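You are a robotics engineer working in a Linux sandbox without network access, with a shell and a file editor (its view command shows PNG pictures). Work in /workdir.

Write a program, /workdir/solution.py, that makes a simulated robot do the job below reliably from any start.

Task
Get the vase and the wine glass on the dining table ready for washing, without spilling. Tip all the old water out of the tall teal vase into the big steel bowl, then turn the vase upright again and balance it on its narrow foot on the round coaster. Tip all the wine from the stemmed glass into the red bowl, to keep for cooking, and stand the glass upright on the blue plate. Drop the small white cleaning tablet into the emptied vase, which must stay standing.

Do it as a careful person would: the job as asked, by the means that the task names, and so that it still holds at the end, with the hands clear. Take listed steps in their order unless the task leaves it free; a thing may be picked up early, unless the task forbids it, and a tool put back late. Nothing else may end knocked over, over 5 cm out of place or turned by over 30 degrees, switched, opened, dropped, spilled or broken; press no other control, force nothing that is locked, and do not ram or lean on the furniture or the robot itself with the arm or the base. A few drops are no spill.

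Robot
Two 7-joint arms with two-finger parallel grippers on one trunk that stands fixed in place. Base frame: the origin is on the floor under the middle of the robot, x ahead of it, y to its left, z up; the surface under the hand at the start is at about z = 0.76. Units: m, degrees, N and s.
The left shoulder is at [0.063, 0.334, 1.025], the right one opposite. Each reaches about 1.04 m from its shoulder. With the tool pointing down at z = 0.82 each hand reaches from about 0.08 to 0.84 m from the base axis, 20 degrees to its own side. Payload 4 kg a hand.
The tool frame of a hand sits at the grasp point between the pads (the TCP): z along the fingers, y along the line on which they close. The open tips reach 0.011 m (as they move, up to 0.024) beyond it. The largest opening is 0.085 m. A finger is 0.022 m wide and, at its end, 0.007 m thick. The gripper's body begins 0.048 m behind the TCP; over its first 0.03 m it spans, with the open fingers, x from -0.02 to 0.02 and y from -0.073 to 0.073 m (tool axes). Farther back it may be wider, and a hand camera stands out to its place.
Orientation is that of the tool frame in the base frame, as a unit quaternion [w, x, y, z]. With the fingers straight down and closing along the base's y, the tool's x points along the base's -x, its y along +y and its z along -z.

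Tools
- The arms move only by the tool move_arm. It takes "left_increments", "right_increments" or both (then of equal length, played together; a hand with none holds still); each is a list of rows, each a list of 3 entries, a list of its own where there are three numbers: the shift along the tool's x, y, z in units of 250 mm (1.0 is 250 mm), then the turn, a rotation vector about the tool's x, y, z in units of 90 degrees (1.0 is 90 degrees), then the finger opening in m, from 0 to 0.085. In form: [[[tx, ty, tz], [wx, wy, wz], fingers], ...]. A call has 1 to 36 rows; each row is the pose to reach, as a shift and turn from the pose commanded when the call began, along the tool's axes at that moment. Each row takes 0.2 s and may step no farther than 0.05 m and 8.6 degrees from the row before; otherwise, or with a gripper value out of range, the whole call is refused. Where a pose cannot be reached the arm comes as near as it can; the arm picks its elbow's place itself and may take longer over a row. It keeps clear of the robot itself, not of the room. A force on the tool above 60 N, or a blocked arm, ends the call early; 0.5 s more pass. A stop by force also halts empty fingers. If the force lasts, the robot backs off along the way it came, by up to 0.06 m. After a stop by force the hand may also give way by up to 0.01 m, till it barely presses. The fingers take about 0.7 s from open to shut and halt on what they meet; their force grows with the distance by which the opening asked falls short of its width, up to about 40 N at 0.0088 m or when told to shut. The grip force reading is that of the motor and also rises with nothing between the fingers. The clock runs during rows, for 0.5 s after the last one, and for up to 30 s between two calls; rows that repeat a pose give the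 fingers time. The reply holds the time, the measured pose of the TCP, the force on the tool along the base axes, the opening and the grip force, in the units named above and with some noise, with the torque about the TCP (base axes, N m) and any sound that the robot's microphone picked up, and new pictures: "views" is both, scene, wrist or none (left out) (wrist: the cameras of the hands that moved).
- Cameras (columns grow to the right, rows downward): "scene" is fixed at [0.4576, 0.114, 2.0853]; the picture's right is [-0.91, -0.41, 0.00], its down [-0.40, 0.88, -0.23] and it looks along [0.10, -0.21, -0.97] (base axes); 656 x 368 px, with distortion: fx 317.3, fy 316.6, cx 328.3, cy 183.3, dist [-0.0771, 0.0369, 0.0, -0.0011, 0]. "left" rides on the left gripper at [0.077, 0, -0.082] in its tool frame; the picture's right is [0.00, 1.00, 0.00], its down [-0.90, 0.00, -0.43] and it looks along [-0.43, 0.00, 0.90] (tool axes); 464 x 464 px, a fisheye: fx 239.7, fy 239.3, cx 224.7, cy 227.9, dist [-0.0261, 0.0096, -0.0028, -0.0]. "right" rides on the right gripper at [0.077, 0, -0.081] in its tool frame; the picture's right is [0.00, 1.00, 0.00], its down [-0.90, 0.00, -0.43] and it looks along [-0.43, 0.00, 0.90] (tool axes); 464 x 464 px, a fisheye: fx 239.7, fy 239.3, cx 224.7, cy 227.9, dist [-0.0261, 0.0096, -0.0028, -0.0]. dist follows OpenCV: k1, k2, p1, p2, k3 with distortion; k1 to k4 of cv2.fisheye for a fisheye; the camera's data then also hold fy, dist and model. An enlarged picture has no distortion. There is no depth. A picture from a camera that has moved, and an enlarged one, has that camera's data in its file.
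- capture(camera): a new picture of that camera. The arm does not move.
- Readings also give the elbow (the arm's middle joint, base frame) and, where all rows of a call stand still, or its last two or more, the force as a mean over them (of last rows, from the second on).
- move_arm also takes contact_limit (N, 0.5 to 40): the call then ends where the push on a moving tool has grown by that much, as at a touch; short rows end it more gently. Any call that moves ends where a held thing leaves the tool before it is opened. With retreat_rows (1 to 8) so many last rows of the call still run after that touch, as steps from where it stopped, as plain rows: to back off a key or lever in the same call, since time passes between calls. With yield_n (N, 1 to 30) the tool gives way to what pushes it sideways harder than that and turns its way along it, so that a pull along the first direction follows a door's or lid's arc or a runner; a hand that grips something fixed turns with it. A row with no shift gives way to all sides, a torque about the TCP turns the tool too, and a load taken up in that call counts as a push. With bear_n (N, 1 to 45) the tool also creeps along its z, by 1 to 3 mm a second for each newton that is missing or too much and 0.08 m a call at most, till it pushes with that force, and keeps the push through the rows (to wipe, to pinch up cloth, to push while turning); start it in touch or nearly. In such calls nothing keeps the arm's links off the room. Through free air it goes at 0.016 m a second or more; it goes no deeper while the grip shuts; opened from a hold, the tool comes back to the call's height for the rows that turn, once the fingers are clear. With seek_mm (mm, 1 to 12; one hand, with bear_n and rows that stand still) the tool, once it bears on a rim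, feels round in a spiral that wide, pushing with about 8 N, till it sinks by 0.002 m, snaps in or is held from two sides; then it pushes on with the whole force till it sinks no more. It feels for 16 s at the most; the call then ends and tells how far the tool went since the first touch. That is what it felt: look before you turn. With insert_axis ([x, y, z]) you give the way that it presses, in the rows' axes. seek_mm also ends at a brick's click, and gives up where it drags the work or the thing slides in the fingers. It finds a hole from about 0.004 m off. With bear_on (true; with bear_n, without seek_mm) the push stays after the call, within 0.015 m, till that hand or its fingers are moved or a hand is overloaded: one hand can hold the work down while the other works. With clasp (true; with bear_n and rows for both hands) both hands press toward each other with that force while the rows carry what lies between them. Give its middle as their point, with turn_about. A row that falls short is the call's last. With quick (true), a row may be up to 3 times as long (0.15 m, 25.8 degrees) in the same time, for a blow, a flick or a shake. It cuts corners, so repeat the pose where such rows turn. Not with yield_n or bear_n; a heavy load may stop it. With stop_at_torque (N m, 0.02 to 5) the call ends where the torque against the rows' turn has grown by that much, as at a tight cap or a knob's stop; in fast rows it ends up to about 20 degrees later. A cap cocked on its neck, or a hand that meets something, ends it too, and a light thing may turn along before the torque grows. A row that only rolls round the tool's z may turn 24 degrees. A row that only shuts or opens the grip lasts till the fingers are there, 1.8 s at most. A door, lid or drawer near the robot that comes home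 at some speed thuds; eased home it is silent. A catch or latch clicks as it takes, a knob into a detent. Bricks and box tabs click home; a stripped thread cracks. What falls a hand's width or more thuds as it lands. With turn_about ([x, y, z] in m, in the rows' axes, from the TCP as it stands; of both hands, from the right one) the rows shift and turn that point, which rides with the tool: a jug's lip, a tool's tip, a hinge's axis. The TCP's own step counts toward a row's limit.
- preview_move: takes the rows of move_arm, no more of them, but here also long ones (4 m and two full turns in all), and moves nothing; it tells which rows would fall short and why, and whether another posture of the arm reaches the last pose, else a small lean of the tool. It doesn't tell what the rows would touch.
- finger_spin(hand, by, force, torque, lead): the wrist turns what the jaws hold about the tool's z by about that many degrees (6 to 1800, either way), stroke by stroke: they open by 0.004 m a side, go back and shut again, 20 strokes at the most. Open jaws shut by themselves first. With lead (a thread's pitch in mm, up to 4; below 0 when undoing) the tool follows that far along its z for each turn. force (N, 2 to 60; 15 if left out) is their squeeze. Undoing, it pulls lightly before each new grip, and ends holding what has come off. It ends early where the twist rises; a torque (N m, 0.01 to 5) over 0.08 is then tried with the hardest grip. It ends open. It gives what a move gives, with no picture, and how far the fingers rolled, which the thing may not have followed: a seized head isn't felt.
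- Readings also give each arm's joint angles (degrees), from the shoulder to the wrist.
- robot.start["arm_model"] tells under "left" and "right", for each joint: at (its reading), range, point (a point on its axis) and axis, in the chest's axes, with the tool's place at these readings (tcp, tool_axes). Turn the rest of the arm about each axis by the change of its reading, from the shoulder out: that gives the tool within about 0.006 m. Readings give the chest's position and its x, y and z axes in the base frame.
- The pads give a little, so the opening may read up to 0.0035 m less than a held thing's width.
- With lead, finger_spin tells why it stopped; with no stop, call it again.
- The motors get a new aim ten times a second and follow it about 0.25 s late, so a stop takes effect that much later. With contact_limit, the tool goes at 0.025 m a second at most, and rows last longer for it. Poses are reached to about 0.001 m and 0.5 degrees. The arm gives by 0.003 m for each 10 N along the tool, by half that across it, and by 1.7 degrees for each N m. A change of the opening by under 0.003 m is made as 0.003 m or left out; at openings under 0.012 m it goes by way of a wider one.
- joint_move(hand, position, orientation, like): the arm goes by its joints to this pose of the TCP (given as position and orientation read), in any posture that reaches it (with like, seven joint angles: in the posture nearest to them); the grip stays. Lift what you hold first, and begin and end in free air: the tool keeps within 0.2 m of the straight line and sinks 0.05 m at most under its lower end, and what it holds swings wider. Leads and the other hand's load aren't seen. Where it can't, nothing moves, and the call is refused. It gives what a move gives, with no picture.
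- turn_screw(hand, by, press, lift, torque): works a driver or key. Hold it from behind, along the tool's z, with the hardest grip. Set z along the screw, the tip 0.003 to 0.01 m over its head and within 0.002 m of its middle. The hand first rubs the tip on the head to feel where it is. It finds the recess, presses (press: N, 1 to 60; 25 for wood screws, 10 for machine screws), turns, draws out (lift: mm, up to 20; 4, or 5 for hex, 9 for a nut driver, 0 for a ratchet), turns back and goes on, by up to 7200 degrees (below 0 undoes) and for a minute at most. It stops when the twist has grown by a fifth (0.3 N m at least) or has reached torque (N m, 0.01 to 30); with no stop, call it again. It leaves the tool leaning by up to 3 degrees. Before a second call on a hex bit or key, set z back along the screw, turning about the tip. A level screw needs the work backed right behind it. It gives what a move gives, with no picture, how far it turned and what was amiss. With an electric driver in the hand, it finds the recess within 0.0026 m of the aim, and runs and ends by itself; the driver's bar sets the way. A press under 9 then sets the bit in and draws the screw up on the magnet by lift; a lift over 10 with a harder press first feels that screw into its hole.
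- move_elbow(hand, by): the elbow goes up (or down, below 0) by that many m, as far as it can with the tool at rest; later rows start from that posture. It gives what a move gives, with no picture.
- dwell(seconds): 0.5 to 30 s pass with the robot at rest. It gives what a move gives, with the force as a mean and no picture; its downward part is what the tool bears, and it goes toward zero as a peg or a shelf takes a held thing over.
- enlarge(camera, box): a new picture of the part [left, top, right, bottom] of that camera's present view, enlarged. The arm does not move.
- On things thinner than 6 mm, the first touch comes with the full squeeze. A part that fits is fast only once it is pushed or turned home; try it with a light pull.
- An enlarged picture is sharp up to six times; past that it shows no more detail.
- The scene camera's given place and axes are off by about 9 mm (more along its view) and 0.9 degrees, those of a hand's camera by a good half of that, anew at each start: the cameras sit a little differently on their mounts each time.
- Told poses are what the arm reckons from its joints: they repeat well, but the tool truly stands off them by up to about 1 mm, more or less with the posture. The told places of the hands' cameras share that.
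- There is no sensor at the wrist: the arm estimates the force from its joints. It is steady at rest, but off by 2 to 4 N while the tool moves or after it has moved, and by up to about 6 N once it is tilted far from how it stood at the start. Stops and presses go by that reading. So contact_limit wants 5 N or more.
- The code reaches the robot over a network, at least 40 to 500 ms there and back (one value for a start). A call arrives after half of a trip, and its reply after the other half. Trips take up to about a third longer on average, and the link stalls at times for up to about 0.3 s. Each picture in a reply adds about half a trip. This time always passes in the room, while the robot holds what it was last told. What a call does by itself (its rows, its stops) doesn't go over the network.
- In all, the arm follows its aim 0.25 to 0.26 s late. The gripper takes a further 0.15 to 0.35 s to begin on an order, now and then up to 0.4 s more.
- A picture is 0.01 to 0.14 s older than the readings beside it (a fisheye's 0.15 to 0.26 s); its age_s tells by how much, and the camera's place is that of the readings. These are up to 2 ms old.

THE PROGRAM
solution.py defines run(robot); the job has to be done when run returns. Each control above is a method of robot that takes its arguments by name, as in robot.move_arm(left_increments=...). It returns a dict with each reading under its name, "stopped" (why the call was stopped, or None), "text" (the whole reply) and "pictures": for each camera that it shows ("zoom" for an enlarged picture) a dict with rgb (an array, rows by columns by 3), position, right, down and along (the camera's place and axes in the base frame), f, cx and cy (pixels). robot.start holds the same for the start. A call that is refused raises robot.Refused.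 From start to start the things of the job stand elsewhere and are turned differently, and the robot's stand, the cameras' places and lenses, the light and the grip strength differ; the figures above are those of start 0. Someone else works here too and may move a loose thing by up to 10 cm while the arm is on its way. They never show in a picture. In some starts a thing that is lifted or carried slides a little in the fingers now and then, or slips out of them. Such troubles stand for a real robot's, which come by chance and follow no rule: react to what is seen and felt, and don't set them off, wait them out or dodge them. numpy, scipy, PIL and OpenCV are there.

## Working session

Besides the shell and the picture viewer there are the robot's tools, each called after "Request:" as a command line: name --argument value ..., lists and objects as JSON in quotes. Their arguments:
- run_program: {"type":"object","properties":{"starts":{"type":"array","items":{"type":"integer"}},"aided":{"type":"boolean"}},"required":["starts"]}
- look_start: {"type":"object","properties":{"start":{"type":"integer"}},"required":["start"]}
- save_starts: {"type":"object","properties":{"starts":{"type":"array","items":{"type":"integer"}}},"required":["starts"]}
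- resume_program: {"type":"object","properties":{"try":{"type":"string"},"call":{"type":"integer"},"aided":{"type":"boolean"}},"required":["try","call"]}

Start 0 reads:
time: 0.0
left_position: [0.3693, 0.071, 1.2413]
left_orientation: [0.001, 0.0, 1.0, 0.0]
left_force: [0.0, 0.0, 0.0]
left_wrist_torque: [0.0, 0.0, 0.0]
left_opening: 0.0852
left_grasp_force: 0.1
left_joint angles: [38.5, 15.6, -2.0, 51.8, 0.6, 112.5, 139.8]
left_elbow: [0.1519, 0.2641, 1.43]
right_position: [0.3276, -0.1844, 1.2411]
right_orientation: [0.0, 0.0, 1.0, 0.0]
right_force: [0.0, 0.0, 0.0]
right_wrist_torque: [0.0, 0.0, 0.0]
right_opening: 0.0852
right_grasp_force: 0.1
right_joint angles: [27.9, 1.1, -0.4, 69.3, 0.0, 109.5, 151.7]
right_elbow: [0.0701, -0.331, 1.4449]
chest position: [0.0001, 0.0001, 1.0247]
chest axes: [[1.0, 0.0, 0.0], [0.0, 1.0, 0.0], [0.0, 0.0, 1.0]]
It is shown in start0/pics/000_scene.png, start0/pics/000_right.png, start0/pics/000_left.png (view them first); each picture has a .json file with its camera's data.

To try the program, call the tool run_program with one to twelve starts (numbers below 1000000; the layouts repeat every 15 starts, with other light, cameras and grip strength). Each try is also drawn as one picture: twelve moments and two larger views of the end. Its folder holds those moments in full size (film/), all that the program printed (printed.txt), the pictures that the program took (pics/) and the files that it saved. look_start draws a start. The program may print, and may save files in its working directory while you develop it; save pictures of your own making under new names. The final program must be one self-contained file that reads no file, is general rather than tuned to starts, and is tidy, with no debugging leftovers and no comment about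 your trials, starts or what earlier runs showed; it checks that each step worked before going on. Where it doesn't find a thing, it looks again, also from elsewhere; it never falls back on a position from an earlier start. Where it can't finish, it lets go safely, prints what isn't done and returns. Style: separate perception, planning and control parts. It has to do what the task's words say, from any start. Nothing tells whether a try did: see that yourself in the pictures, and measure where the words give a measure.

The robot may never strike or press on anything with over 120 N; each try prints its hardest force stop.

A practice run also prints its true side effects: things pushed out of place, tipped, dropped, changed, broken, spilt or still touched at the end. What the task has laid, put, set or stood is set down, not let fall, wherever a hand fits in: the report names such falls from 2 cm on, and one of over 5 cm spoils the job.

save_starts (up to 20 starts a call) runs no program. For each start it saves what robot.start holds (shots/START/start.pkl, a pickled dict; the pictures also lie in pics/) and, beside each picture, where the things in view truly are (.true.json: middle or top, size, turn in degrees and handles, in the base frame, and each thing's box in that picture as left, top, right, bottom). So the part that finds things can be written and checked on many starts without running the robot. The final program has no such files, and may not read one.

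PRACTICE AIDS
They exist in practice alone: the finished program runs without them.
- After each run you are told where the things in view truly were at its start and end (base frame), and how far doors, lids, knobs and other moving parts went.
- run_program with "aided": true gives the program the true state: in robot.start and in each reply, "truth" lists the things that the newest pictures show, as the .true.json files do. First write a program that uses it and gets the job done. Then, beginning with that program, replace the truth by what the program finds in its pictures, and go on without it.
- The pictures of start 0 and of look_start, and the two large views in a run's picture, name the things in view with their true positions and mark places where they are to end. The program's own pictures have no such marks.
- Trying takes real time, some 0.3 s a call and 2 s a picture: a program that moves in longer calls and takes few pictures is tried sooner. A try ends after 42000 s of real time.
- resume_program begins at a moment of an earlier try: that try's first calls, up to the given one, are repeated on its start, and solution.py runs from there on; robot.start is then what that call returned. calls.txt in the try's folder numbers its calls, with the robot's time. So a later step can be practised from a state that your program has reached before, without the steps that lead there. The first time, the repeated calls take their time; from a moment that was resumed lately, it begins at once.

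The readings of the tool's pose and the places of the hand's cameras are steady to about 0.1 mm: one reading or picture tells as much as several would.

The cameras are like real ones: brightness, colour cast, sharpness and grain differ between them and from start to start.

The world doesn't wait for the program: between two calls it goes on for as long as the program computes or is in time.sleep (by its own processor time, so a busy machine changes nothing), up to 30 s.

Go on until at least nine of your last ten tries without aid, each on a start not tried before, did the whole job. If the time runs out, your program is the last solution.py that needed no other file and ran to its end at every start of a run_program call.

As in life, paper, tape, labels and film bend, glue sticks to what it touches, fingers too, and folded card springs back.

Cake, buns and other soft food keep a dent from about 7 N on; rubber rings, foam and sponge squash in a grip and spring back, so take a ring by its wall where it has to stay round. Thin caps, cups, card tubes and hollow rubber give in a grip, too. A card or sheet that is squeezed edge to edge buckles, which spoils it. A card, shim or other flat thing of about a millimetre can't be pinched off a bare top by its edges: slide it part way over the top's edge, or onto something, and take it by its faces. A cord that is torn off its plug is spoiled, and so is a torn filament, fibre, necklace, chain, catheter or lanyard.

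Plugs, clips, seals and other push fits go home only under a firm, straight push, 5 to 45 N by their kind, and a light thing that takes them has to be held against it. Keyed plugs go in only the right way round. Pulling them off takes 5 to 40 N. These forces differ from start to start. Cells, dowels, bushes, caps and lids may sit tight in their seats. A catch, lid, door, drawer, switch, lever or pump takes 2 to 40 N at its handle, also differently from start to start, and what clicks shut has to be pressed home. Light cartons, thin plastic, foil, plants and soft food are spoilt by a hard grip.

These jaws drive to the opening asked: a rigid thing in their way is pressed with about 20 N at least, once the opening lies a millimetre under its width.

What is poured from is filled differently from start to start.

```bash
cd /workdir && ls -laR . | head -50 && cat start0/pics/*.json; nproc; free -g; python3 -c "import cv2, scipy, numpy; print(cv2.__version__, scipy.__version__, numpy.__version__)"
```

```text
.:
total 16
drwxr-xr-x  4 agent agent 4096 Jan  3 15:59 .
drwxr-xr-x 22 root  root  4096 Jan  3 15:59 ..
drwxr-xr-x  2 agent agent 4096 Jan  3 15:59 pics
drwxr-xr-x  3 agent agent 4096 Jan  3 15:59 start0

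./pics:
total 8
drwxr-xr-x 2 agent agent 4096 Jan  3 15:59 .
drwxr-xr-x 4 agent agent 4096 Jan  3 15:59 ..

./start0:
total 12
drwxr-xr-x 3 agent agent 4096 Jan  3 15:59 .
drwxr-xr-x 4 agent agent 4096 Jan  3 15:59 ..
drwxr-xr-x 2 agent agent 4096 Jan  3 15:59 pics

./start0/pics:
total 1036
drwxr-xr-x 2 agent agent   4096 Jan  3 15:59 .
drwxr-xr-x 3 agent agent   4096 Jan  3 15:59 ..
-rw-r--r-- 1 agent agent    267 Jan  1  1970 000_left.json
-rw-r--r-- 1 agent agent 343137 Jan  1  1970 000_left.png
-rw-r--r-- 1 agent agent    268 Jan  1  1970 000_right.json
-rw-r--r-- 1 agent agent 314116 Jan  1  1970 000_right.png
-rw-r--r-- 1 agent agent    274 Jan  1  1970 000_scene.json
-rw-r--r-- 1 agent agent 377925 Jan  1  1970 000_scene.png
{"position": [0.2913, 0.0725, 1.3223], "right": [0.0003, 1.0, 0.0001], "down": [0.9018, -0.0003, 0.4322], "along": [0.4322, 0.0, -0.9018], "f": 239.7, "cx": 224.7, "cy": 227.9, "fy": 239.3, "dist": [-0.0261, 0.0096, -0.0028, -0.0], "model": "fisheye", "age_s": 0.214}{"position": [0.2512, -0.1841, 1.3222], "right": [0.0, 1.0, 0.0014], "down": [0.9019, -0.0007, 0.4319], "along": [0.4319, 0.0013, -0.9019], "f": 239.7, "cx": 224.7, "cy": 227.9, "fy": 239.3, "dist": [-0.0261, 0.0096, -0.0028, -0.0], "model": "fisheye", "age_s": 0.188}{"position": [0.4576, 0.114, 2.0853], "right": [-0.9099, -0.4147, 0.0], "down": [-0.4033, 0.8849, -0.2331], "along": [0.0967, -0.2121, -0.9724], "f": 317.3, "cx": 328.3, "cy": 183.3, "fy": 316.6, "dist": [-0.0771, 0.0369, 0.0, -0.0011, 0], "model": "radial", "age_s": 0.083}2
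               total        used        free      shared  buff/cache   available
Mem:               3           0           3           0           0           3
Swap:              0           0           0
4.12.0 1.16.1 2.3.5
```

View /workdir/start0/pics/000_scene.png

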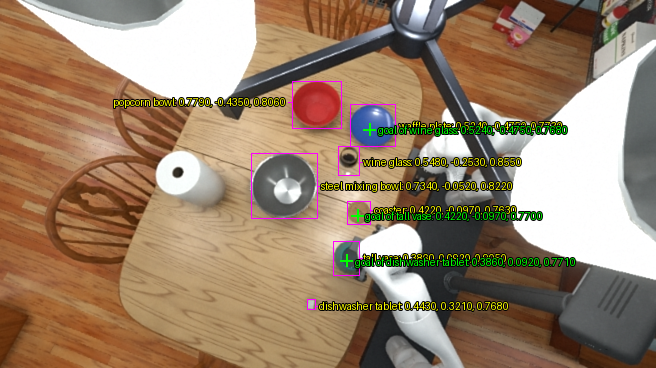

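View /workdir/start0/pics/000_right.png

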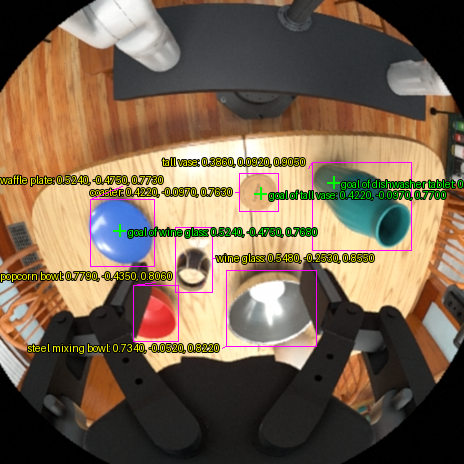

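View /workdir/start0/pics/000_left.png

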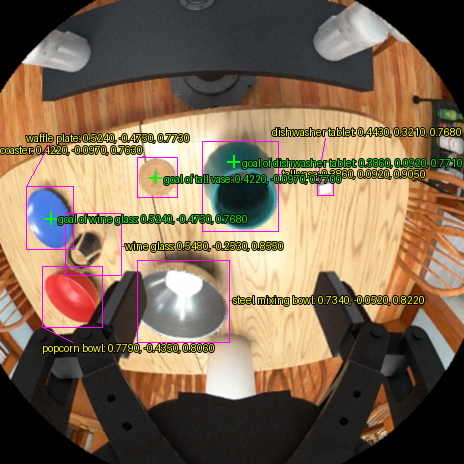

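Request:
save_starts --starts '[0,1,2,3,4,5,6,7,8,9,10,11,12,13,14,15,16,17,18,19]'

```text
shots/0: start.pkl, pics/000_scene.true.json, pics/000_right.true.json, pics/000_left.true.json
shots/1: start.pkl, pics/000_scene.true.json, pics/000_right.true.json, pics/000_left.true.json
shots/2: start.pkl, pics/000_scene.true.json, pics/000_right.true.json, pics/000_left.true.json
shots/3: start.pkl, pics/000_scene.true.json, pics/000_right.true.json, pics/000_left.true.json
shots/4: start.pkl, pics/000_scene.true.json, pics/000_right.true.json, pics/000_left.true.json
shots/5: start.pkl, pics/000_scene.true.json, pics/000_right.true.json, pics/000_left.true.json
shots/6: start.pkl, pics/000_scene.true.json, pics/000_right.true.json, pics/000_left.true.json
shots/7: start.pkl, pics/000_scene.true.json, pics/000_right.true.json, pics/000_left.true.json
shots/8: start.pkl, pics/000_scene.true.json, pics/000_right.true.json, pics/000_left.true.json
shots/9: start.pkl, pics/000_scene.true.json, pics/000_right.true.json, pics/000_left.true.json
shots/10: start.pkl, pics/000_scene.true.json, pics/000_right.true.json, pics/000_left.true.json
shots/11: start.pkl, pics/000_scene.true.json, pics/000_right.true.json, pics/000_left.true.json
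shots/12: start.pkl, pics/000_scene.true.json, pics/000_right.true.json, pics/000_left.true.json
shots/13: start.pkl, pics/000_scene.true.json, pics/000_right.true.json, pics/000_left.true.json
shots/14: start.pkl, pics/000_scene.true.json, pics/000_right.true.json, pics/000_left.true.json
shots/15: start.pkl, pics/000_scene.true.json, pics/000_right.true.json, pics/000_left.true.json
shots/16: start.pkl, pics/000_scene.true.json, pics/000_right.true.json, pics/000_left.true.json
shots/17: start.pkl, pics/000_scene.true.json, pics/000_right.true.json, pics/000_left.true.json
shots/18: start.pkl, pics/000_scene.true.json, pics/000_right.true.json, pics/000_left.true.json
shots/19: start.pkl, pics/000_scene.true.json, pics/000_right.true.json, pics/000_left.true.json
```

```bash
cd /workdir && ls -R shots/0 && cat shots/0/pics/000_scene.true.json && python3 -c "
import pickle
d=pickle.load(open('shots/0/start.pkl','rb'))
for k,v in d.items():
    if k=='pictures':
        for c,p in v.items(): print(c,{a:(b if a!='rgb' else b.shape) for a,b in p.items()})
    else: print(k,':',v)
"
```

```text
shots/0:
pics
start.pkl

shots/0/pics:
000_left.json
000_left.png
000_left.true.json
000_right.json
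000_right.png
000_right.true.json
000_scene.json
000_scene.png
000_scene.true.json
{"time_s": 0.0, "things": [{"name": "tall vase", "centre": [0.386, 0.092, 0.905], "size": [0.119, 0.122, 0.29], "yaw": 103.0, "tilt": 0, "foot_top_z": [0.76, 1.05], "box": [333, 241, 359, 275]}, {"name": "steel mixing bowl", "centre": [0.734, -0.052, 0.822], "size": [0.26, 0.256, 0.125], "yaw": -88.0, "tilt": 0, "foot_top_z": [0.76, 0.885], "box": [251, 153, 317, 218]}, {"name": "coaster", "centre": [0.422, -0.097, 0.763], "size": [0.096, 0.096, 0.007], "yaw": -13.0, "tilt": 0, "foot_top_z": [0.76, 0.767], "box": [347, 201, 370, 224]}, {"name": "wine glass", "centre": [0.548, -0.253, 0.855], "size": [0.078, 0.074, 0.19], "yaw": 44.0, "tilt": 0, "foot_top_z": [0.76, 0.95], "box": [338, 146, 359, 175]}, {"name": "popcorn bowl", "centre": [0.779, -0.435, 0.806], "size": [0.21, 0.205, 0.091], "yaw": 179.0, "tilt": 0, "foot_top_z": [0.76, 0.851], "box": [292, 81, 341, 128]}, {"name": "waffle plate", "centre": [0.524, -0.475, 0.773], "size": [0.2, 0.2, 0.025], "yaw": -161.0, "tilt": 0, "foot_top_z": [0.76, 0.785], "box": [350, 104, 395, 146]}, {"name": "dishwasher tablet", "centre": [0.443, 0.321, 0.768], "size": [0.036, 0.026, 0.016], "yaw": -73.0, "tilt": 0, "foot_top_z": [0.76, 0.776], "box": [307, 299, 315, 309]}]}stopped : None
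text : time: 0.0
left_position: [0.3693, 0.071, 1.2413]
left_orientation: [0.001, 0.0, 1.0, 0.0]
left_force: [0.0, 0.0, 0.0]
left_wrist_torque: [0.0, 0.0, 0.0]
left_opening: 0.0852
left_grasp_force: 0.1
left_joint angles: [38.5, 15.6, -2.0, 51.8, 0.6, 112.5, 139.8]
left_elbow: [0.1519, 0.2641, 1.43]
right_position: [0.3276, -0.1844, 1.2411]
right_orientation: [0.0, 0.0, 1.0, 0.0]
right_force: [0.0, 0.0, 0.0]
right_wrist_torque: [0.0, 0.0, 0.0]
right_opening: 0.0852
right_grasp_force: 0.1
right_joint angles: [27.9, 1.1, -0.4, 69.3, 0.0, 109.5, 151.7]
right_elbow: [0.0701, -0.331, 1.4449]
chest position: [0.0001, 0.0001, 1.0247]
chest axes: [[1.0, 0.0, 0.0], [0.0, 1.0, 0.0], [0.0, 0.0, 1.0]]
time : 0.0
left_position : [0.3693, 0.071, 1.2413]
left_orientation : [0.001, 0.0, 1.0, 0.0]
left_force : [0.0, 0.0, 0.0]
left_wrist_torque : [0.0, 0.0, 0.0]
left_opening : 0.0852
left_grasp_force : 0.1
left_joint angles : [38.5, 15.6, -2.0, 51.8, 0.6, 112.5, 139.8]
left_elbow : [0.1519, 0.2641, 1.43]
right_position : [0.3276, -0.1844, 1.2411]
right_orientation : [0.0, 0.0, 1.0, 0.0]
right_force : [0.0, 0.0, 0.0]
right_wrist_torque : [0.0, 0.0, 0.0]
right_opening : 0.0852
right_grasp_force : 0.1
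right_joint angles : [27.9, 1.1, -0.4, 69.3, 0.0, 109.5, 151.7]
right_elbow : [0.0701, -0.331, 1.4449]
chest position : [0.0001, 0.0001, 1.0247]
chest axes : [[1.0, 0.0, 0.0], [0.0, 1.0, 0.0], [0.0, 0.0, 1.0]]
scene {'position': array([0.4576, 0.114 , 2.0853]), 'right': array([-0.9099, -0.4147,  0.    ]), 'down': array([-0.4033,  0.8849, -0.2331]), 'along': array([ 0.0967, -0.2121, -0.9724]), 'f': 317.3, 'cx': 328.3, 'cy': 183.3, 'fy': 316.6, 'dist': array([-0.0771,  0.0369,  0.    , -0.0011,  0.    ]), 'model': 'radial', 'age_s': 0.083, 'rgb': (368, 656, 3)}
right {'position': array([ 0.2512, -0.1841,  1.3222]), 'right': array([0.    , 1.    , 0.0014]), 'down': array([ 9.019e-01, -7.000e-04,  4.319e-01]), 'along': array([ 0.4319,  0.0013, -0.9019]), 'f': 239.7, 'cx': 224.7, 'cy': 227.9, 'fy': 239.3, 'dist': array([-0.0261,  0.0096, -0.0028, -0.    ]), 'model': 'fisheye', 'age_s': 0.188, 'rgb': (464, 464, 3)}
left {'position': array([0.2913, 0.0725, 1.3223]), 'right': array([3.e-04, 1.e+00, 1.e-04]), 'down': array([ 9.018e-01, -3.000e-04,  4.322e-01]), 'along': array([ 0.4322,  0.    , -0.9018]), 'f': 239.7, 'cx': 224.7, 'cy': 227.9, 'fy': 239.3, 'dist': array([-0.0261,  0.0096, -0.0028, -0.    ]), 'model': 'fisheye', 'age_s': 0.214, 'rgb': (464, 464, 3)}
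arm_model : {'left': {'at': [38.51, 15.63, -2.0, 51.8, 0.59, 112.51, 139.76], 'range': [[-175.0, 175.0], [-126.0, 126.0], [-175.0, 175.0], [2.0, 145.0], [-175.0, 175.0], [-117.0, 117.0], [-175.0, 175.0]], 'point': [[0.06, 0.33, -0.1284], [0.0633, 0.3342, 0.0], [0.1117, 0.3039, 0.2026], [0.1519, 0.2637, 0.4053], [0.2948, 0.1346, 0.4853], [0.3694, 0.0714, 0.526], [0.3694, 0.0711, 0.3585]], 'axis': [[0.0, 0.0, -1.0], [0.6226, 0.7825, 0.0], [0.2109, -0.1678, 0.963], [0.6485, 0.7611, -0.0094], [0.7052, -0.5961, 0.3839], [0.6455, 0.7637, 0.0001], [0.0009, -0.0006, -1.0]], 'slides': [False, False, False, False, False, False, False], 'tcp': [0.3695, 0.071, 0.2165], 'tool_axes': [[-1.0, -0.0006, -0.0009], [-0.0006, 1.0, -0.0006], [0.0009, -0.0006, -1.0]]}, 'right': {'at': [27.9, 1.13, -0.4, 69.3, -0.01, 109.52, 151.73], 'range': [[-175.0, 175.0], [-126.0, 126.0], [-175.0, 175.0], [2.0, 145.0], [-175.0, 175.0], [-117.0, 117.0], [-175.0, 175.0]], 'point': [[0.06, -0.33, -0.1284], [0.0625, -0.3347, 0.0], [0.0692, -0.3384, 0.2103], [0.0698, -0.3309, 0.4207], [0.2397, -0.2322, 0.4905], [0.3275, -0.1847, 0.526], [0.3275, -0.1844, 0.3585]], 'axis': [[0.0, 0.0, 1.0], [-0.468, 0.8837, 0.0], [-0.0175, -0.0092, -0.9998], [-0.4741, 0.8804, 0.0001], [-0.8296, -0.4467, -0.335], [-0.4742, 0.8804, 0.0003], [-0.0007, -0.0007, 1.0]], 'slides': [False, False, False, False, False, False, False], 'tcp': [0.3276, -0.1843, 0.2165], 'tool_axes': [[-1.0, -0.0007, -0.0007], [-0.0007, 1.0, 0.0007], [0.0007, 0.0007, -1.0]]}}
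```

```bash
cd /workdir && python3 -c "
import json,pickle
import numpy as np
for s in range(20):
    th={}
    for c in ['scene','left','right']:
        for t in json.load(open(f'shots/{s}/pics/000_{c}.true.json'))['things']:
            th.setdefault(t['name'],[t,[]])[1].append(c[0])
    d=pickle.load(open(f'shots/{s}/start.pkl','rb'))
    print('start',s,'L',d['left_position'],d['left_orientation'],'R',d['right_position'],d['right_orientation'],'chest',d['chest position'],'scene',d['pictures']['scene']['position'],d['pictures']['scene']['rgb'].shape)
    for n,(t,cs) in th.items(): print('   ',n.ljust(20),t['centre'],t['size'],t['yaw'],t['foot_top_z'],''.join(cs))
"
python3 -c "
from PIL import Image
for k in range(0,20,5):
    im=Image.new('RGB',(656+464*2,464*5))
    for i in range(5):
        s=k+i
        im.paste(Image.open(f'/workdir/shots/{s}/pics/000_scene.png'),(0,464*i))
        im.paste(Image.open(f'/workdir/shots/{s}/pics/000_left.png'),(656,464*i))
        im.paste(Image.open(f'/workdir/shots/{s}/pics/000_right.png'),(656+464,464*i))
    im.save(f'/tmp/m{k}.png')
"
```

```text
start 0 L [0.3693, 0.071, 1.2413] [0.001, 0.0, 1.0, 0.0] R [0.3276, -0.1844, 1.2411] [0.0, 0.0, 1.0, 0.0] chest [0.0001, 0.0001, 1.0247] scene [0.4576 0.114  2.0853] (368, 656, 3)
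    tall vase            [0.386, 0.092, 0.905] [0.119, 0.122, 0.29] 103.0 [0.76, 1.05] slr
    steel mixing bowl    [0.734, -0.052, 0.822] [0.26, 0.256, 0.125] -88.0 [0.76, 0.885] slr
    coaster              [0.422, -0.097, 0.763] [0.096, 0.096, 0.007] -13.0 [0.76, 0.767] slr
    wine glass           [0.548, -0.253, 0.855] [0.078, 0.074, 0.19] 44.0 [0.76, 0.95] slr
    popcorn bowl         [0.779, -0.435, 0.806] [0.21, 0.205, 0.091] 179.0 [0.76, 0.851] slr
    waffle plate         [0.524, -0.475, 0.773] [0.2, 0.2, 0.025] -161.0 [0.76, 0.785] slr
    dishwasher tablet    [0.443, 0.321, 0.768] [0.036, 0.026, 0.016] -73.0 [0.76, 0.776] slr
start 1 L [0.3668, 0.0847, 1.2414] [0.001, -0.001, 1.0, 0.0] R [0.3389, -0.1631, 1.2409] [-0.001, 0.001, 1.0, 0.0] chest [-0.0001, 0.0001, 1.0249] scene [ 0.9041 -0.2817  1.9858] (368, 656, 3)
    tall vase            [0.671, 0.239, 0.905] [0.119, 0.122, 0.29] 179.0 [0.76, 1.05] slr
    steel mixing bowl    [0.638, -0.078, 0.822] [0.26, 0.256, 0.125] 0.0 [0.76, 0.885] slr
    coaster              [0.412, 0.03, 0.763] [0.096, 0.096, 0.007] 124.0 [0.76, 0.767] slr
    wine glass           [0.577, -0.305, 0.855] [0.078, 0.074, 0.19] -52.0 [0.76, 0.95] slr
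    popcorn bowl         [0.81, -0.378, 0.806] [0.21, 0.205, 0.091] -99.0 [0.76, 0.851] slr
    waffle plate         [0.558, -0.485, 0.773] [0.2, 0.2, 0.025] 179.0 [0.76, 0.785] slr
    dishwasher tablet    [0.431, 0.183, 0.768] [0.036, 0.026, 0.016] 25.0 [0.76, 0.776] slr
start 2 L [0.373, 0.0489, 1.2405] [0.0, 0.0, 1.0, 0.0] R [0.2929, -0.2355, 1.2409] [-0.001, 0.0, 1.0, 0.0] chest [-0.0, 0.0001, 1.0248] scene [ 0.4622 -0.0869  2.0432] (368, 656, 3)
    tall vase            [0.511, 0.016, 0.905] [0.119, 0.122, 0.29] -171.0 [0.76, 1.05] slr
    steel mixing bowl    [0.728, -0.167, 0.822] [0.26, 0.256, 0.125] 87.0 [0.76, 0.885] slr
    coaster              [0.322, -0.136, 0.763] [0.096, 0.096, 0.007] -170.0 [0.76, 0.767] slr
    wine glass           [0.399, -0.348, 0.855] [0.078, 0.074, 0.19] 64.0 [0.76, 0.95] slr
    popcorn bowl         [0.71, -0.566, 0.806] [0.21, 0.205, 0.091] 4.0 [0.76, 0.851] slr
    waffle plate         [0.388, -0.516, 0.773] [0.2, 0.2, 0.025] -3.0 [0.76, 0.785] slr
    dishwasher tablet    [0.671, 0.058, 0.768] [0.036, 0.026, 0.016] -128.0 [0.76, 0.776] slr
start 3 L [0.3622, 0.1024, 1.241] [0.0, 0.0, 1.0, 0.0] R [0.331, -0.179, 1.2414] [0.0, 0.0, 1.0, 0.0] chest [0.0, 0.0002, 1.0249] scene [0.5912 0.0324 2.0536] (368, 656, 3)
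    tall vase            [0.686, 0.228, 0.905] [0.119, 0.122, 0.29] 20.0 [0.76, 1.05] slr
    steel mixing bowl    [0.682, -0.003, 0.822] [0.26, 0.256, 0.125] -88.0 [0.76, 0.885] slr
    coaster              [0.444, 0.025, 0.763] [0.096, 0.096, 0.007] 107.0 [0.76, 0.767] slr
    wine glass           [0.718, -0.203, 0.855] [0.078, 0.074, 0.19] -19.0 [0.76, 0.95] slr
    popcorn bowl         [0.809, -0.381, 0.806] [0.21, 0.205, 0.091] 19.0 [0.76, 0.851] slr
    waffle plate         [0.512, -0.451, 0.773] [0.2, 0.2, 0.025] -59.0 [0.76, 0.785] slr
    dishwasher tablet    [0.708, 0.335, 0.768] [0.036, 0.026, 0.016] -179.0 [0.76, 0.776] slr
start 4 L [0.3688, 0.0754, 1.2408] [0.0, 0.0, 1.0, 0.0] R [0.3396, -0.3093, 1.2409] [0.0, 0.0, 1.0, 0.0] chest [0.0, -0.0, 1.0249] scene [0.5059 0.0796 2.0213] (368, 656, 3)
    tall vase            [0.522, 0.041, 0.905] [0.119, 0.122, 0.29] -135.0 [0.76, 1.05] slr
    steel mixing bowl    [0.781, -0.153, 0.822] [0.26, 0.256, 0.125] 89.0 [0.76, 0.885] slr
    coaster              [0.526, -0.12, 0.763] [0.096, 0.096, 0.007] 73.0 [0.76, 0.767] slr
    wine glass           [0.547, -0.284, 0.855] [0.078, 0.074, 0.19] 169.0 [0.76, 0.95] slr
    popcorn bowl         [0.726, -0.508, 0.806] [0.21, 0.205, 0.091] -102.0 [0.76, 0.851] slr
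    waffle plate         [0.45, -0.507, 0.773] [0.2, 0.2, 0.025] 13.0 [0.76, 0.785] slr
    dishwasher tablet    [0.582, 0.225, 0.768] [0.036, 0.026, 0.016] 140.0 [0.76, 0.776] slr
start 5 L [0.3708, 0.0633, 1.2407] [0.0, 0.0, 1.0, 0.0] R [0.3356, -0.3131, 1.2409] [-0.001, -0.001, 1.0, 0.0] chest [0.0001, -0.0, 1.0248] scene [ 0.5314 -0.0798  2.0888] (368, 656, 3)
    tall vase            [0.657, 0.128, 0.905] [0.119, 0.122, 0.29] -87.0 [0.76, 1.05] slr
    steel mixing bowl    [0.733, -0.167, 0.822] [0.26, 0.256, 0.125] 88.0 [0.76, 0.885] slr
    coaster              [0.497, -0.188, 0.763] [0.096, 0.096, 0.007] -9.0 [0.76, 0.767] slr
    wine glass           [0.402, -0.309, 0.855] [0.078, 0.074, 0.19] 78.0 [0.76, 0.95] slr
    popcorn bowl         [0.691, -0.55, 0.806] [0.21, 0.205, 0.091] -26.0 [0.76, 0.851] slr
    waffle plate         [0.41, -0.486, 0.773] [0.2, 0.2, 0.025] -171.0 [0.76, 0.785] slr
    dishwasher tablet    [0.526, 0.098, 0.768] [0.036, 0.026, 0.016] 61.0 [0.76, 0.776] slr
start 6 L [0.3629, 0.1001, 1.2412] [0.001, 0.002, 1.0, 0.0] R [0.3319, -0.1765, 1.2411] [0.0, 0.0, 1.0, 0.0] chest [-0.0, -0.0001, 1.0246] scene [0.5342 0.0206 2.0946] (368, 656, 3)
    tall vase            [0.379, 0.238, 0.905] [0.119, 0.122, 0.29] -84.0 [0.76, 1.05] slr
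    steel mixing bowl    [0.782, -0.052, 0.822] [0.26, 0.256, 0.125] 91.0 [0.76, 0.885] slr
    coaster              [0.539, -0.068, 0.763] [0.096, 0.096, 0.007] 141.0 [0.76, 0.767] slr
    wine glass           [0.485, -0.248, 0.855] [0.078, 0.074, 0.19] 84.0 [0.76, 0.95] slr
    popcorn bowl         [0.736, -0.409, 0.806] [0.21, 0.205, 0.091] -6.0 [0.76, 0.851] slr
    waffle plate         [0.479, -0.418, 0.773] [0.2, 0.2, 0.025] 96.0 [0.76, 0.785] slr
    dishwasher tablet    [0.584, 0.337, 0.768] [0.036, 0.026, 0.016] -48.0 [0.76, 0.776] slr
start 7 L [0.3669, 0.0838, 1.2412] [0.0, 0.0, 1.0, 0.0] R [0.3351, -0.1717, 1.2409] [0.0, 0.002, 1.0, 0.0] chest [-0.0, 0.0002, 1.025] scene [0.4596 0.125  2.0752] (368, 656, 3)
    tall vase            [0.497, 0.257, 0.905] [0.119, 0.122, 0.29] 140.0 [0.76, 1.05] slr
    steel mixing bowl    [0.742, -0.134, 0.822] [0.26, 0.256, 0.125] -87.0 [0.76, 0.885] slr
    coaster              [0.409, -0.091, 0.763] [0.096, 0.096, 0.007] -107.0 [0.76, 0.767] slr
    wine glass           [0.466, -0.219, 0.855] [0.078, 0.074, 0.19] -151.0 [0.76, 0.95] slr
    popcorn bowl         [0.762, -0.451, 0.806] [0.21, 0.205, 0.091] -92.0 [0.76, 0.851] slr
    waffle plate         [0.442, -0.421, 0.773] [0.2, 0.2, 0.025] -103.0 [0.76, 0.785] slr
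    dishwasher tablet    [0.645, 0.185, 0.768] [0.036, 0.026, 0.016] 160.0 [0.76, 0.776] slr
start 8 L [0.3722, 0.0554, 1.241] [0.0, 0.0, 1.0, 0.0] R [0.3169, -0.2024, 1.2413] [0.0, 0.0, 1.0, 0.0] chest [-0.0001, -0.0001, 1.0247] scene [ 5.2070e-01 -3.0000e-04  1.9972e+00] (368, 656, 3)
    tall vase            [0.682, 0.105, 0.905] [0.119, 0.122, 0.29] 41.0 [0.76, 1.05] slr
    steel mixing bowl    [0.763, -0.149, 0.822] [0.26, 0.256, 0.125] 89.0 [0.76, 0.885] slr
    coaster              [0.512, 0.052, 0.763] [0.096, 0.096, 0.007] -8.0 [0.76, 0.767] slr
    wine glass           [0.411, -0.321, 0.855] [0.078, 0.074, 0.19] -32.0 [0.76, 0.95] slr
    popcorn bowl         [0.727, -0.429, 0.806] [0.21, 0.205, 0.091] 89.0 [0.76, 0.851] slr
    waffle plate         [0.504, -0.542, 0.773] [0.2, 0.2, 0.025] -3.0 [0.76, 0.785] slr
    dishwasher tablet    [0.467, 0.154, 0.768] [0.036, 0.026, 0.016] -49.0 [0.76, 0.776] slr
start 9 L [0.3647, 0.0923, 1.2409] [0.0, 0.0, 1.0, 0.0] R [0.3332, -0.1745, 1.2401] [-0.001, -0.001, 1.0, -0.002] chest [-0.0002, 0.0, 1.0248] scene [0.5143 0.1434 1.9982] (368, 656, 3)
    tall vase            [0.682, 0.224, 0.905] [0.119, 0.122, 0.29] 26.0 [0.76, 1.05] slr
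    steel mixing bowl    [0.737, -0.073, 0.822] [0.26, 0.256, 0.125] 89.0 [0.76, 0.885] slr
    coaster              [0.399, -0.022, 0.763] [0.096, 0.096, 0.007] 16.0 [0.76, 0.767] slr
    wine glass           [0.481, -0.225, 0.855] [0.078, 0.074, 0.19] 47.0 [0.76, 0.95] slr
    popcorn bowl         [0.738, -0.34, 0.806] [0.21, 0.205, 0.091] -5.0 [0.76, 0.851] slr
    waffle plate         [0.401, -0.471, 0.773] [0.2, 0.2, 0.025] -7.0 [0.76, 0.785] slr
    dishwasher tablet    [0.452, 0.256, 0.768] [0.036, 0.026, 0.016] 47.0 [0.76, 0.776] slr
start 10 L [0.3542, 0.1267, 1.2413] [0.0, 0.001, 1.0, 0.0] R [0.3368, -0.1673, 1.2399] [-0.002, 0.0, 1.0, -0.001] chest [-0.0, 0.0, 1.0249] scene [0.6965 0.4816 1.867 ] (368, 656, 3)
    tall vase            [0.649, 0.267, 0.905] [0.119, 0.122, 0.29] 19.0 [0.76, 1.05] slr
    steel mixing bowl    [0.805, -0.063, 0.822] [0.26, 0.256, 0.125] 92.0 [0.76, 0.885] slr
    coaster              [0.416, -0.062, 0.763] [0.096, 0.096, 0.007] -146.0 [0.76, 0.767] slr
    wine glass           [0.625, -0.216, 0.855] [0.078, 0.074, 0.19] -177.0 [0.76, 0.95] slr
    popcorn bowl         [0.826, -0.413, 0.806] [0.21, 0.205, 0.091] 94.0 [0.76, 0.851] slr
    waffle plate         [0.517, -0.423, 0.773] [0.2, 0.2, 0.025] 123.0 [0.76, 0.785] slr
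    dishwasher tablet    [0.465, 0.221, 0.768] [0.036, 0.026, 0.016] -119.0 [0.76, 0.776] slr
start 11 L [0.3727, 0.0471, 1.2415] [0.001, 0.001, 1.0, -0.001] R [0.3089, -0.2152, 1.2412] [0.001, 0.001, 1.0, 0.001] chest [-0.0001, -0.0001, 1.0247] scene [ 0.52   -0.0215  2.0793] (368, 656, 3)
    tall vase            [0.451, 0.038, 0.905] [0.119, 0.122, 0.29] 125.0 [0.76, 1.05] slr
    steel mixing bowl    [0.797, -0.027, 0.822] [0.26, 0.256, 0.125] 86.0 [0.76, 0.885] slr
    coaster              [0.672, -0.252, 0.763] [0.096, 0.096, 0.007] 100.0 [0.76, 0.767] slr
    wine glass           [0.467, -0.264, 0.855] [0.078, 0.074, 0.19] 168.0 [0.76, 0.95] slr
    popcorn bowl         [0.725, -0.495, 0.806] [0.21, 0.205, 0.091] 94.0 [0.76, 0.851] slr
    waffle plate         [0.432, -0.516, 0.773] [0.2, 0.2, 0.025] -104.0 [0.76, 0.785] slr
    dishwasher tablet    [0.817, 0.236, 0.768] [0.036, 0.026, 0.016] 177.0 [0.76, 0.776] slr
start 12 L [0.3461, 0.147, 1.2416] [0.003, 0.001, 1.0, -0.001] R [0.3183, -0.2002, 1.2408] [-0.001, 0.0, 1.0, -0.001] chest [0.0001, 0.0001, 1.0248] scene [0.5598 0.2565 2.042 ] (368, 656, 3)
    tall vase            [0.363, 0.187, 0.905] [0.119, 0.122, 0.29] 158.0 [0.76, 1.05] slr
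    steel mixing bowl    [0.711, -0.131, 0.822] [0.26, 0.256, 0.125] -3.0 [0.76, 0.885] slr
    coaster              [0.325, -0.055, 0.763] [0.096, 0.096, 0.007] 14.0 [0.76, 0.767] slr
    wine glass           [0.453, -0.167, 0.855] [0.078, 0.074, 0.19] -65.0 [0.76, 0.95] slr
    popcorn bowl         [0.752, -0.436, 0.806] [0.21, 0.205, 0.091] 177.0 [0.76, 0.851] slr
    waffle plate         [0.46, -0.356, 0.773] [0.2, 0.2, 0.025] 91.0 [0.76, 0.785] slr
    dishwasher tablet    [0.692, 0.287, 0.768] [0.036, 0.026, 0.016] 108.0 [0.76, 0.776] slr
start 13 L [0.3548, 0.1251, 1.2411] [0.0, 0.0, 1.0, 0.0] R [0.3372, -0.1663, 1.2408] [-0.001, 0.0, 1.0, 0.0] chest [0.0, 0.0, 1.0247] scene [0.6173 0.0166 2.0621] (368, 656, 3)
    tall vase            [0.459, 0.176, 0.905] [0.119, 0.122, 0.29] -175.0 [0.76, 1.05] slr
    steel mixing bowl    [0.761, 0.036, 0.822] [0.26, 0.256, 0.125] 79.0 [0.76, 0.885] slr
    coaster              [0.456, -0.07, 0.763] [0.096, 0.096, 0.007] -120.0 [0.76, 0.767] slr
    wine glass           [0.489, -0.236, 0.855] [0.078, 0.074, 0.19] -122.0 [0.76, 0.95] slr
    popcorn bowl         [0.803, -0.314, 0.806] [0.21, 0.205, 0.091] -175.0 [0.76, 0.851] slr
    waffle plate         [0.547, -0.451, 0.773] [0.2, 0.2, 0.025] -172.0 [0.76, 0.785] slr
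    dishwasher tablet    [0.636, 0.269, 0.768] [0.036, 0.026, 0.016] 40.0 [0.76, 0.776] slr
start 14 L [0.368, 0.079, 1.2411] [0.0, 0.0, 1.0, 0.0] R [0.3352, -0.1703, 1.2413] [0.001, 0.0, 1.0, 0.0] chest [0.0002, 0.0001, 1.0247] scene [0.4993 0.0778 2.0372] (368, 656, 3)
    tall vase            [0.635, 0.2, 0.905] [0.119, 0.122, 0.29] -34.0 [0.76, 1.05] slr
    steel mixing bowl    [0.747, -0.106, 0.822] [0.26, 0.256, 0.125] 91.0 [0.76, 0.885] slr
    coaster              [0.487, -0.113, 0.763] [0.096, 0.096, 0.007] 58.0 [0.76, 0.767] slr
    wine glass           [0.494, -0.243, 0.855] [0.078, 0.074, 0.19] -105.0 [0.76, 0.95] slr
    popcorn bowl         [0.707, -0.515, 0.806] [0.21, 0.205, 0.091] 89.0 [0.76, 0.851] slr
    waffle plate         [0.432, -0.446, 0.773] [0.2, 0.2, 0.025] 32.0 [0.76, 0.785] slr
    dishwasher tablet    [0.416, 0.122, 0.768] [0.036, 0.026, 0.016] 124.0 [0.76, 0.776] slr
start 15 L [0.373, 0.0498, 1.2411] [0.0, 0.0, 1.0, 0.0] R [0.3037, -0.2224, 1.2408] [0.001, 0.0, 1.0, 0.001] chest [-0.0003, -0.0, 1.0248] scene [ 0.9168 -0.2287  2.0326] (368, 656, 3)
    tall vase            [0.386, 0.092, 0.905] [0.119, 0.122, 0.29] 103.0 [0.76, 1.05] slr
    steel mixing bowl    [0.734, -0.052, 0.822] [0.26, 0.256, 0.125] -88.0 [0.76, 0.885] slr
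    coaster              [0.423, -0.097, 0.763] [0.096, 0.096, 0.007] -13.0 [0.76, 0.767] slr
    wine glass           [0.548, -0.253, 0.855] [0.078, 0.074, 0.19] 44.0 [0.76, 0.95] slr
    popcorn bowl         [0.779, -0.435, 0.806] [0.21, 0.205, 0.091] 179.0 [0.76, 0.851] slr
    waffle plate         [0.525, -0.475, 0.773] [0.2, 0.2, 0.025] -161.0 [0.76, 0.785] slr
    dishwasher tablet    [0.443, 0.321, 0.768] [0.036, 0.026, 0.016] -73.0 [0.76, 0.776] slr
start 16 L [0.3596, 0.1107, 1.241] [0.0, 0.0, 1.0, 0.0] R [0.3208, -0.1965, 1.2409] [0.0, 0.0, 1.0, 0.0] chest [-0.0, 0.0002, 1.0249] scene [0.7146 0.4586 1.8222] (368, 656, 3)
    tall vase            [0.671, 0.239, 0.905] [0.119, 0.122, 0.29] 179.0 [0.76, 1.05] slr
    steel mixing bowl    [0.638, -0.078, 0.822] [0.26, 0.256, 0.125] 0.0 [0.76, 0.885] slr
    coaster              [0.412, 0.03, 0.763] [0.096, 0.096, 0.007] 124.0 [0.76, 0.767] slr
    wine glass           [0.577, -0.305, 0.855] [0.078, 0.074, 0.19] -52.0 [0.76, 0.95] slr
    popcorn bowl         [0.81, -0.378, 0.806] [0.21, 0.205, 0.091] -99.0 [0.76, 0.851] slr
    waffle plate         [0.558, -0.485, 0.773] [0.2, 0.2, 0.025] 179.0 [0.76, 0.785] slr
    dishwasher tablet    [0.431, 0.183, 0.768] [0.036, 0.026, 0.016] 25.0 [0.76, 0.776] slr
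start 17 L [0.3763, 0.014, 1.2406] [0.0, 0.0, 1.0, 0.0] R [0.3174, -0.3331, 1.2407] [0.0, 0.001, 1.0, 0.0] chest [0.0002, 0.0001, 1.0248] scene [ 0.5478 -0.0066  2.0236] (368, 656, 3)
    tall vase            [0.511, 0.016, 0.905] [0.119, 0.122, 0.29] -171.0 [0.76, 1.05] slr
    steel mixing bowl    [0.728, -0.167, 0.822] [0.26, 0.256, 0.125] 87.0 [0.76, 0.885] slr
    coaster              [0.322, -0.136, 0.763] [0.096, 0.096, 0.007] -170.0 [0.76, 0.767] slr
    wine glass           [0.399, -0.348, 0.855] [0.078, 0.074, 0.19] 64.0 [0.76, 0.95] slr
    popcorn bowl         [0.71, -0.566, 0.806] [0.21, 0.205, 0.091] 5.0 [0.76, 0.851] slr
    waffle plate         [0.388, -0.516, 0.773] [0.2, 0.2, 0.025] -3.0 [0.76, 0.785] slr
    dishwasher tablet    [0.671, 0.058, 0.768] [0.036, 0.026, 0.016] -128.0 [0.76, 0.776] slr
start 18 L [0.3599, 0.1095, 1.2411] [0.0, 0.0, 1.0, 0.0] R [0.3467, -0.1456, 1.2412] [0.0, 0.001, 1.0, 0.001] chest [-0.0001, -0.0, 1.0248] scene [0.7921 0.1284 2.0182] (368, 656, 3)
    tall vase            [0.686, 0.228, 0.905] [0.119, 0.122, 0.29] 20.0 [0.76, 1.05] slr
    steel mixing bowl    [0.682, -0.003, 0.822] [0.26, 0.256, 0.125] -88.0 [0.76, 0.885] slr
    coaster              [0.444, 0.025, 0.763] [0.096, 0.096, 0.007] 107.0 [0.76, 0.767] slr
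    wine glass           [0.718, -0.203, 0.855] [0.078, 0.074, 0.19] -19.0 [0.76, 0.95] slr
    popcorn bowl         [0.809, -0.381, 0.806] [0.21, 0.205, 0.091] 19.0 [0.76, 0.851] slr
    waffle plate         [0.512, -0.451, 0.773] [0.2, 0.2, 0.025] -59.0 [0.76, 0.785] slr
    dishwasher tablet    [0.708, 0.335, 0.768] [0.036, 0.026, 0.016] -179.0 [0.76, 0.776] slr
start 19 L [0.3713, 0.0603, 1.2409] [0.0, 0.001, 1.0, 0.0] R [0.2972, -0.2318, 1.2408] [-0.001, 0.001, 1.0, -0.002] chest [0.0, -0.0, 1.0249] scene [ 0.517  -0.0864  2.0546] (368, 656, 3)
    tall vase            [0.522, 0.041, 0.905] [0.119, 0.122, 0.29] -135.0 [0.76, 1.05] slr
    steel mixing bowl    [0.781, -0.153, 0.822] [0.26, 0.256, 0.125] 89.0 [0.76, 0.885] slr
    coaster              [0.526, -0.12, 0.763] [0.096, 0.096, 0.007] 73.0 [0.76, 0.767] slr
    wine glass           [0.547, -0.284, 0.855] [0.078, 0.074, 0.19] 169.0 [0.76, 0.95] slr
    popcorn bowl         [0.726, -0.508, 0.806] [0.21, 0.205, 0.091] -102.0 [0.76, 0.851] slr
    waffle plate         [0.45, -0.507, 0.773] [0.2, 0.2, 0.025] 13.0 [0.76, 0.785] slr
    dishwasher tablet    [0.582, 0.225, 0.768] [0.036, 0.026, 0.016] 140.0 [0.76, 0.776] slr
```

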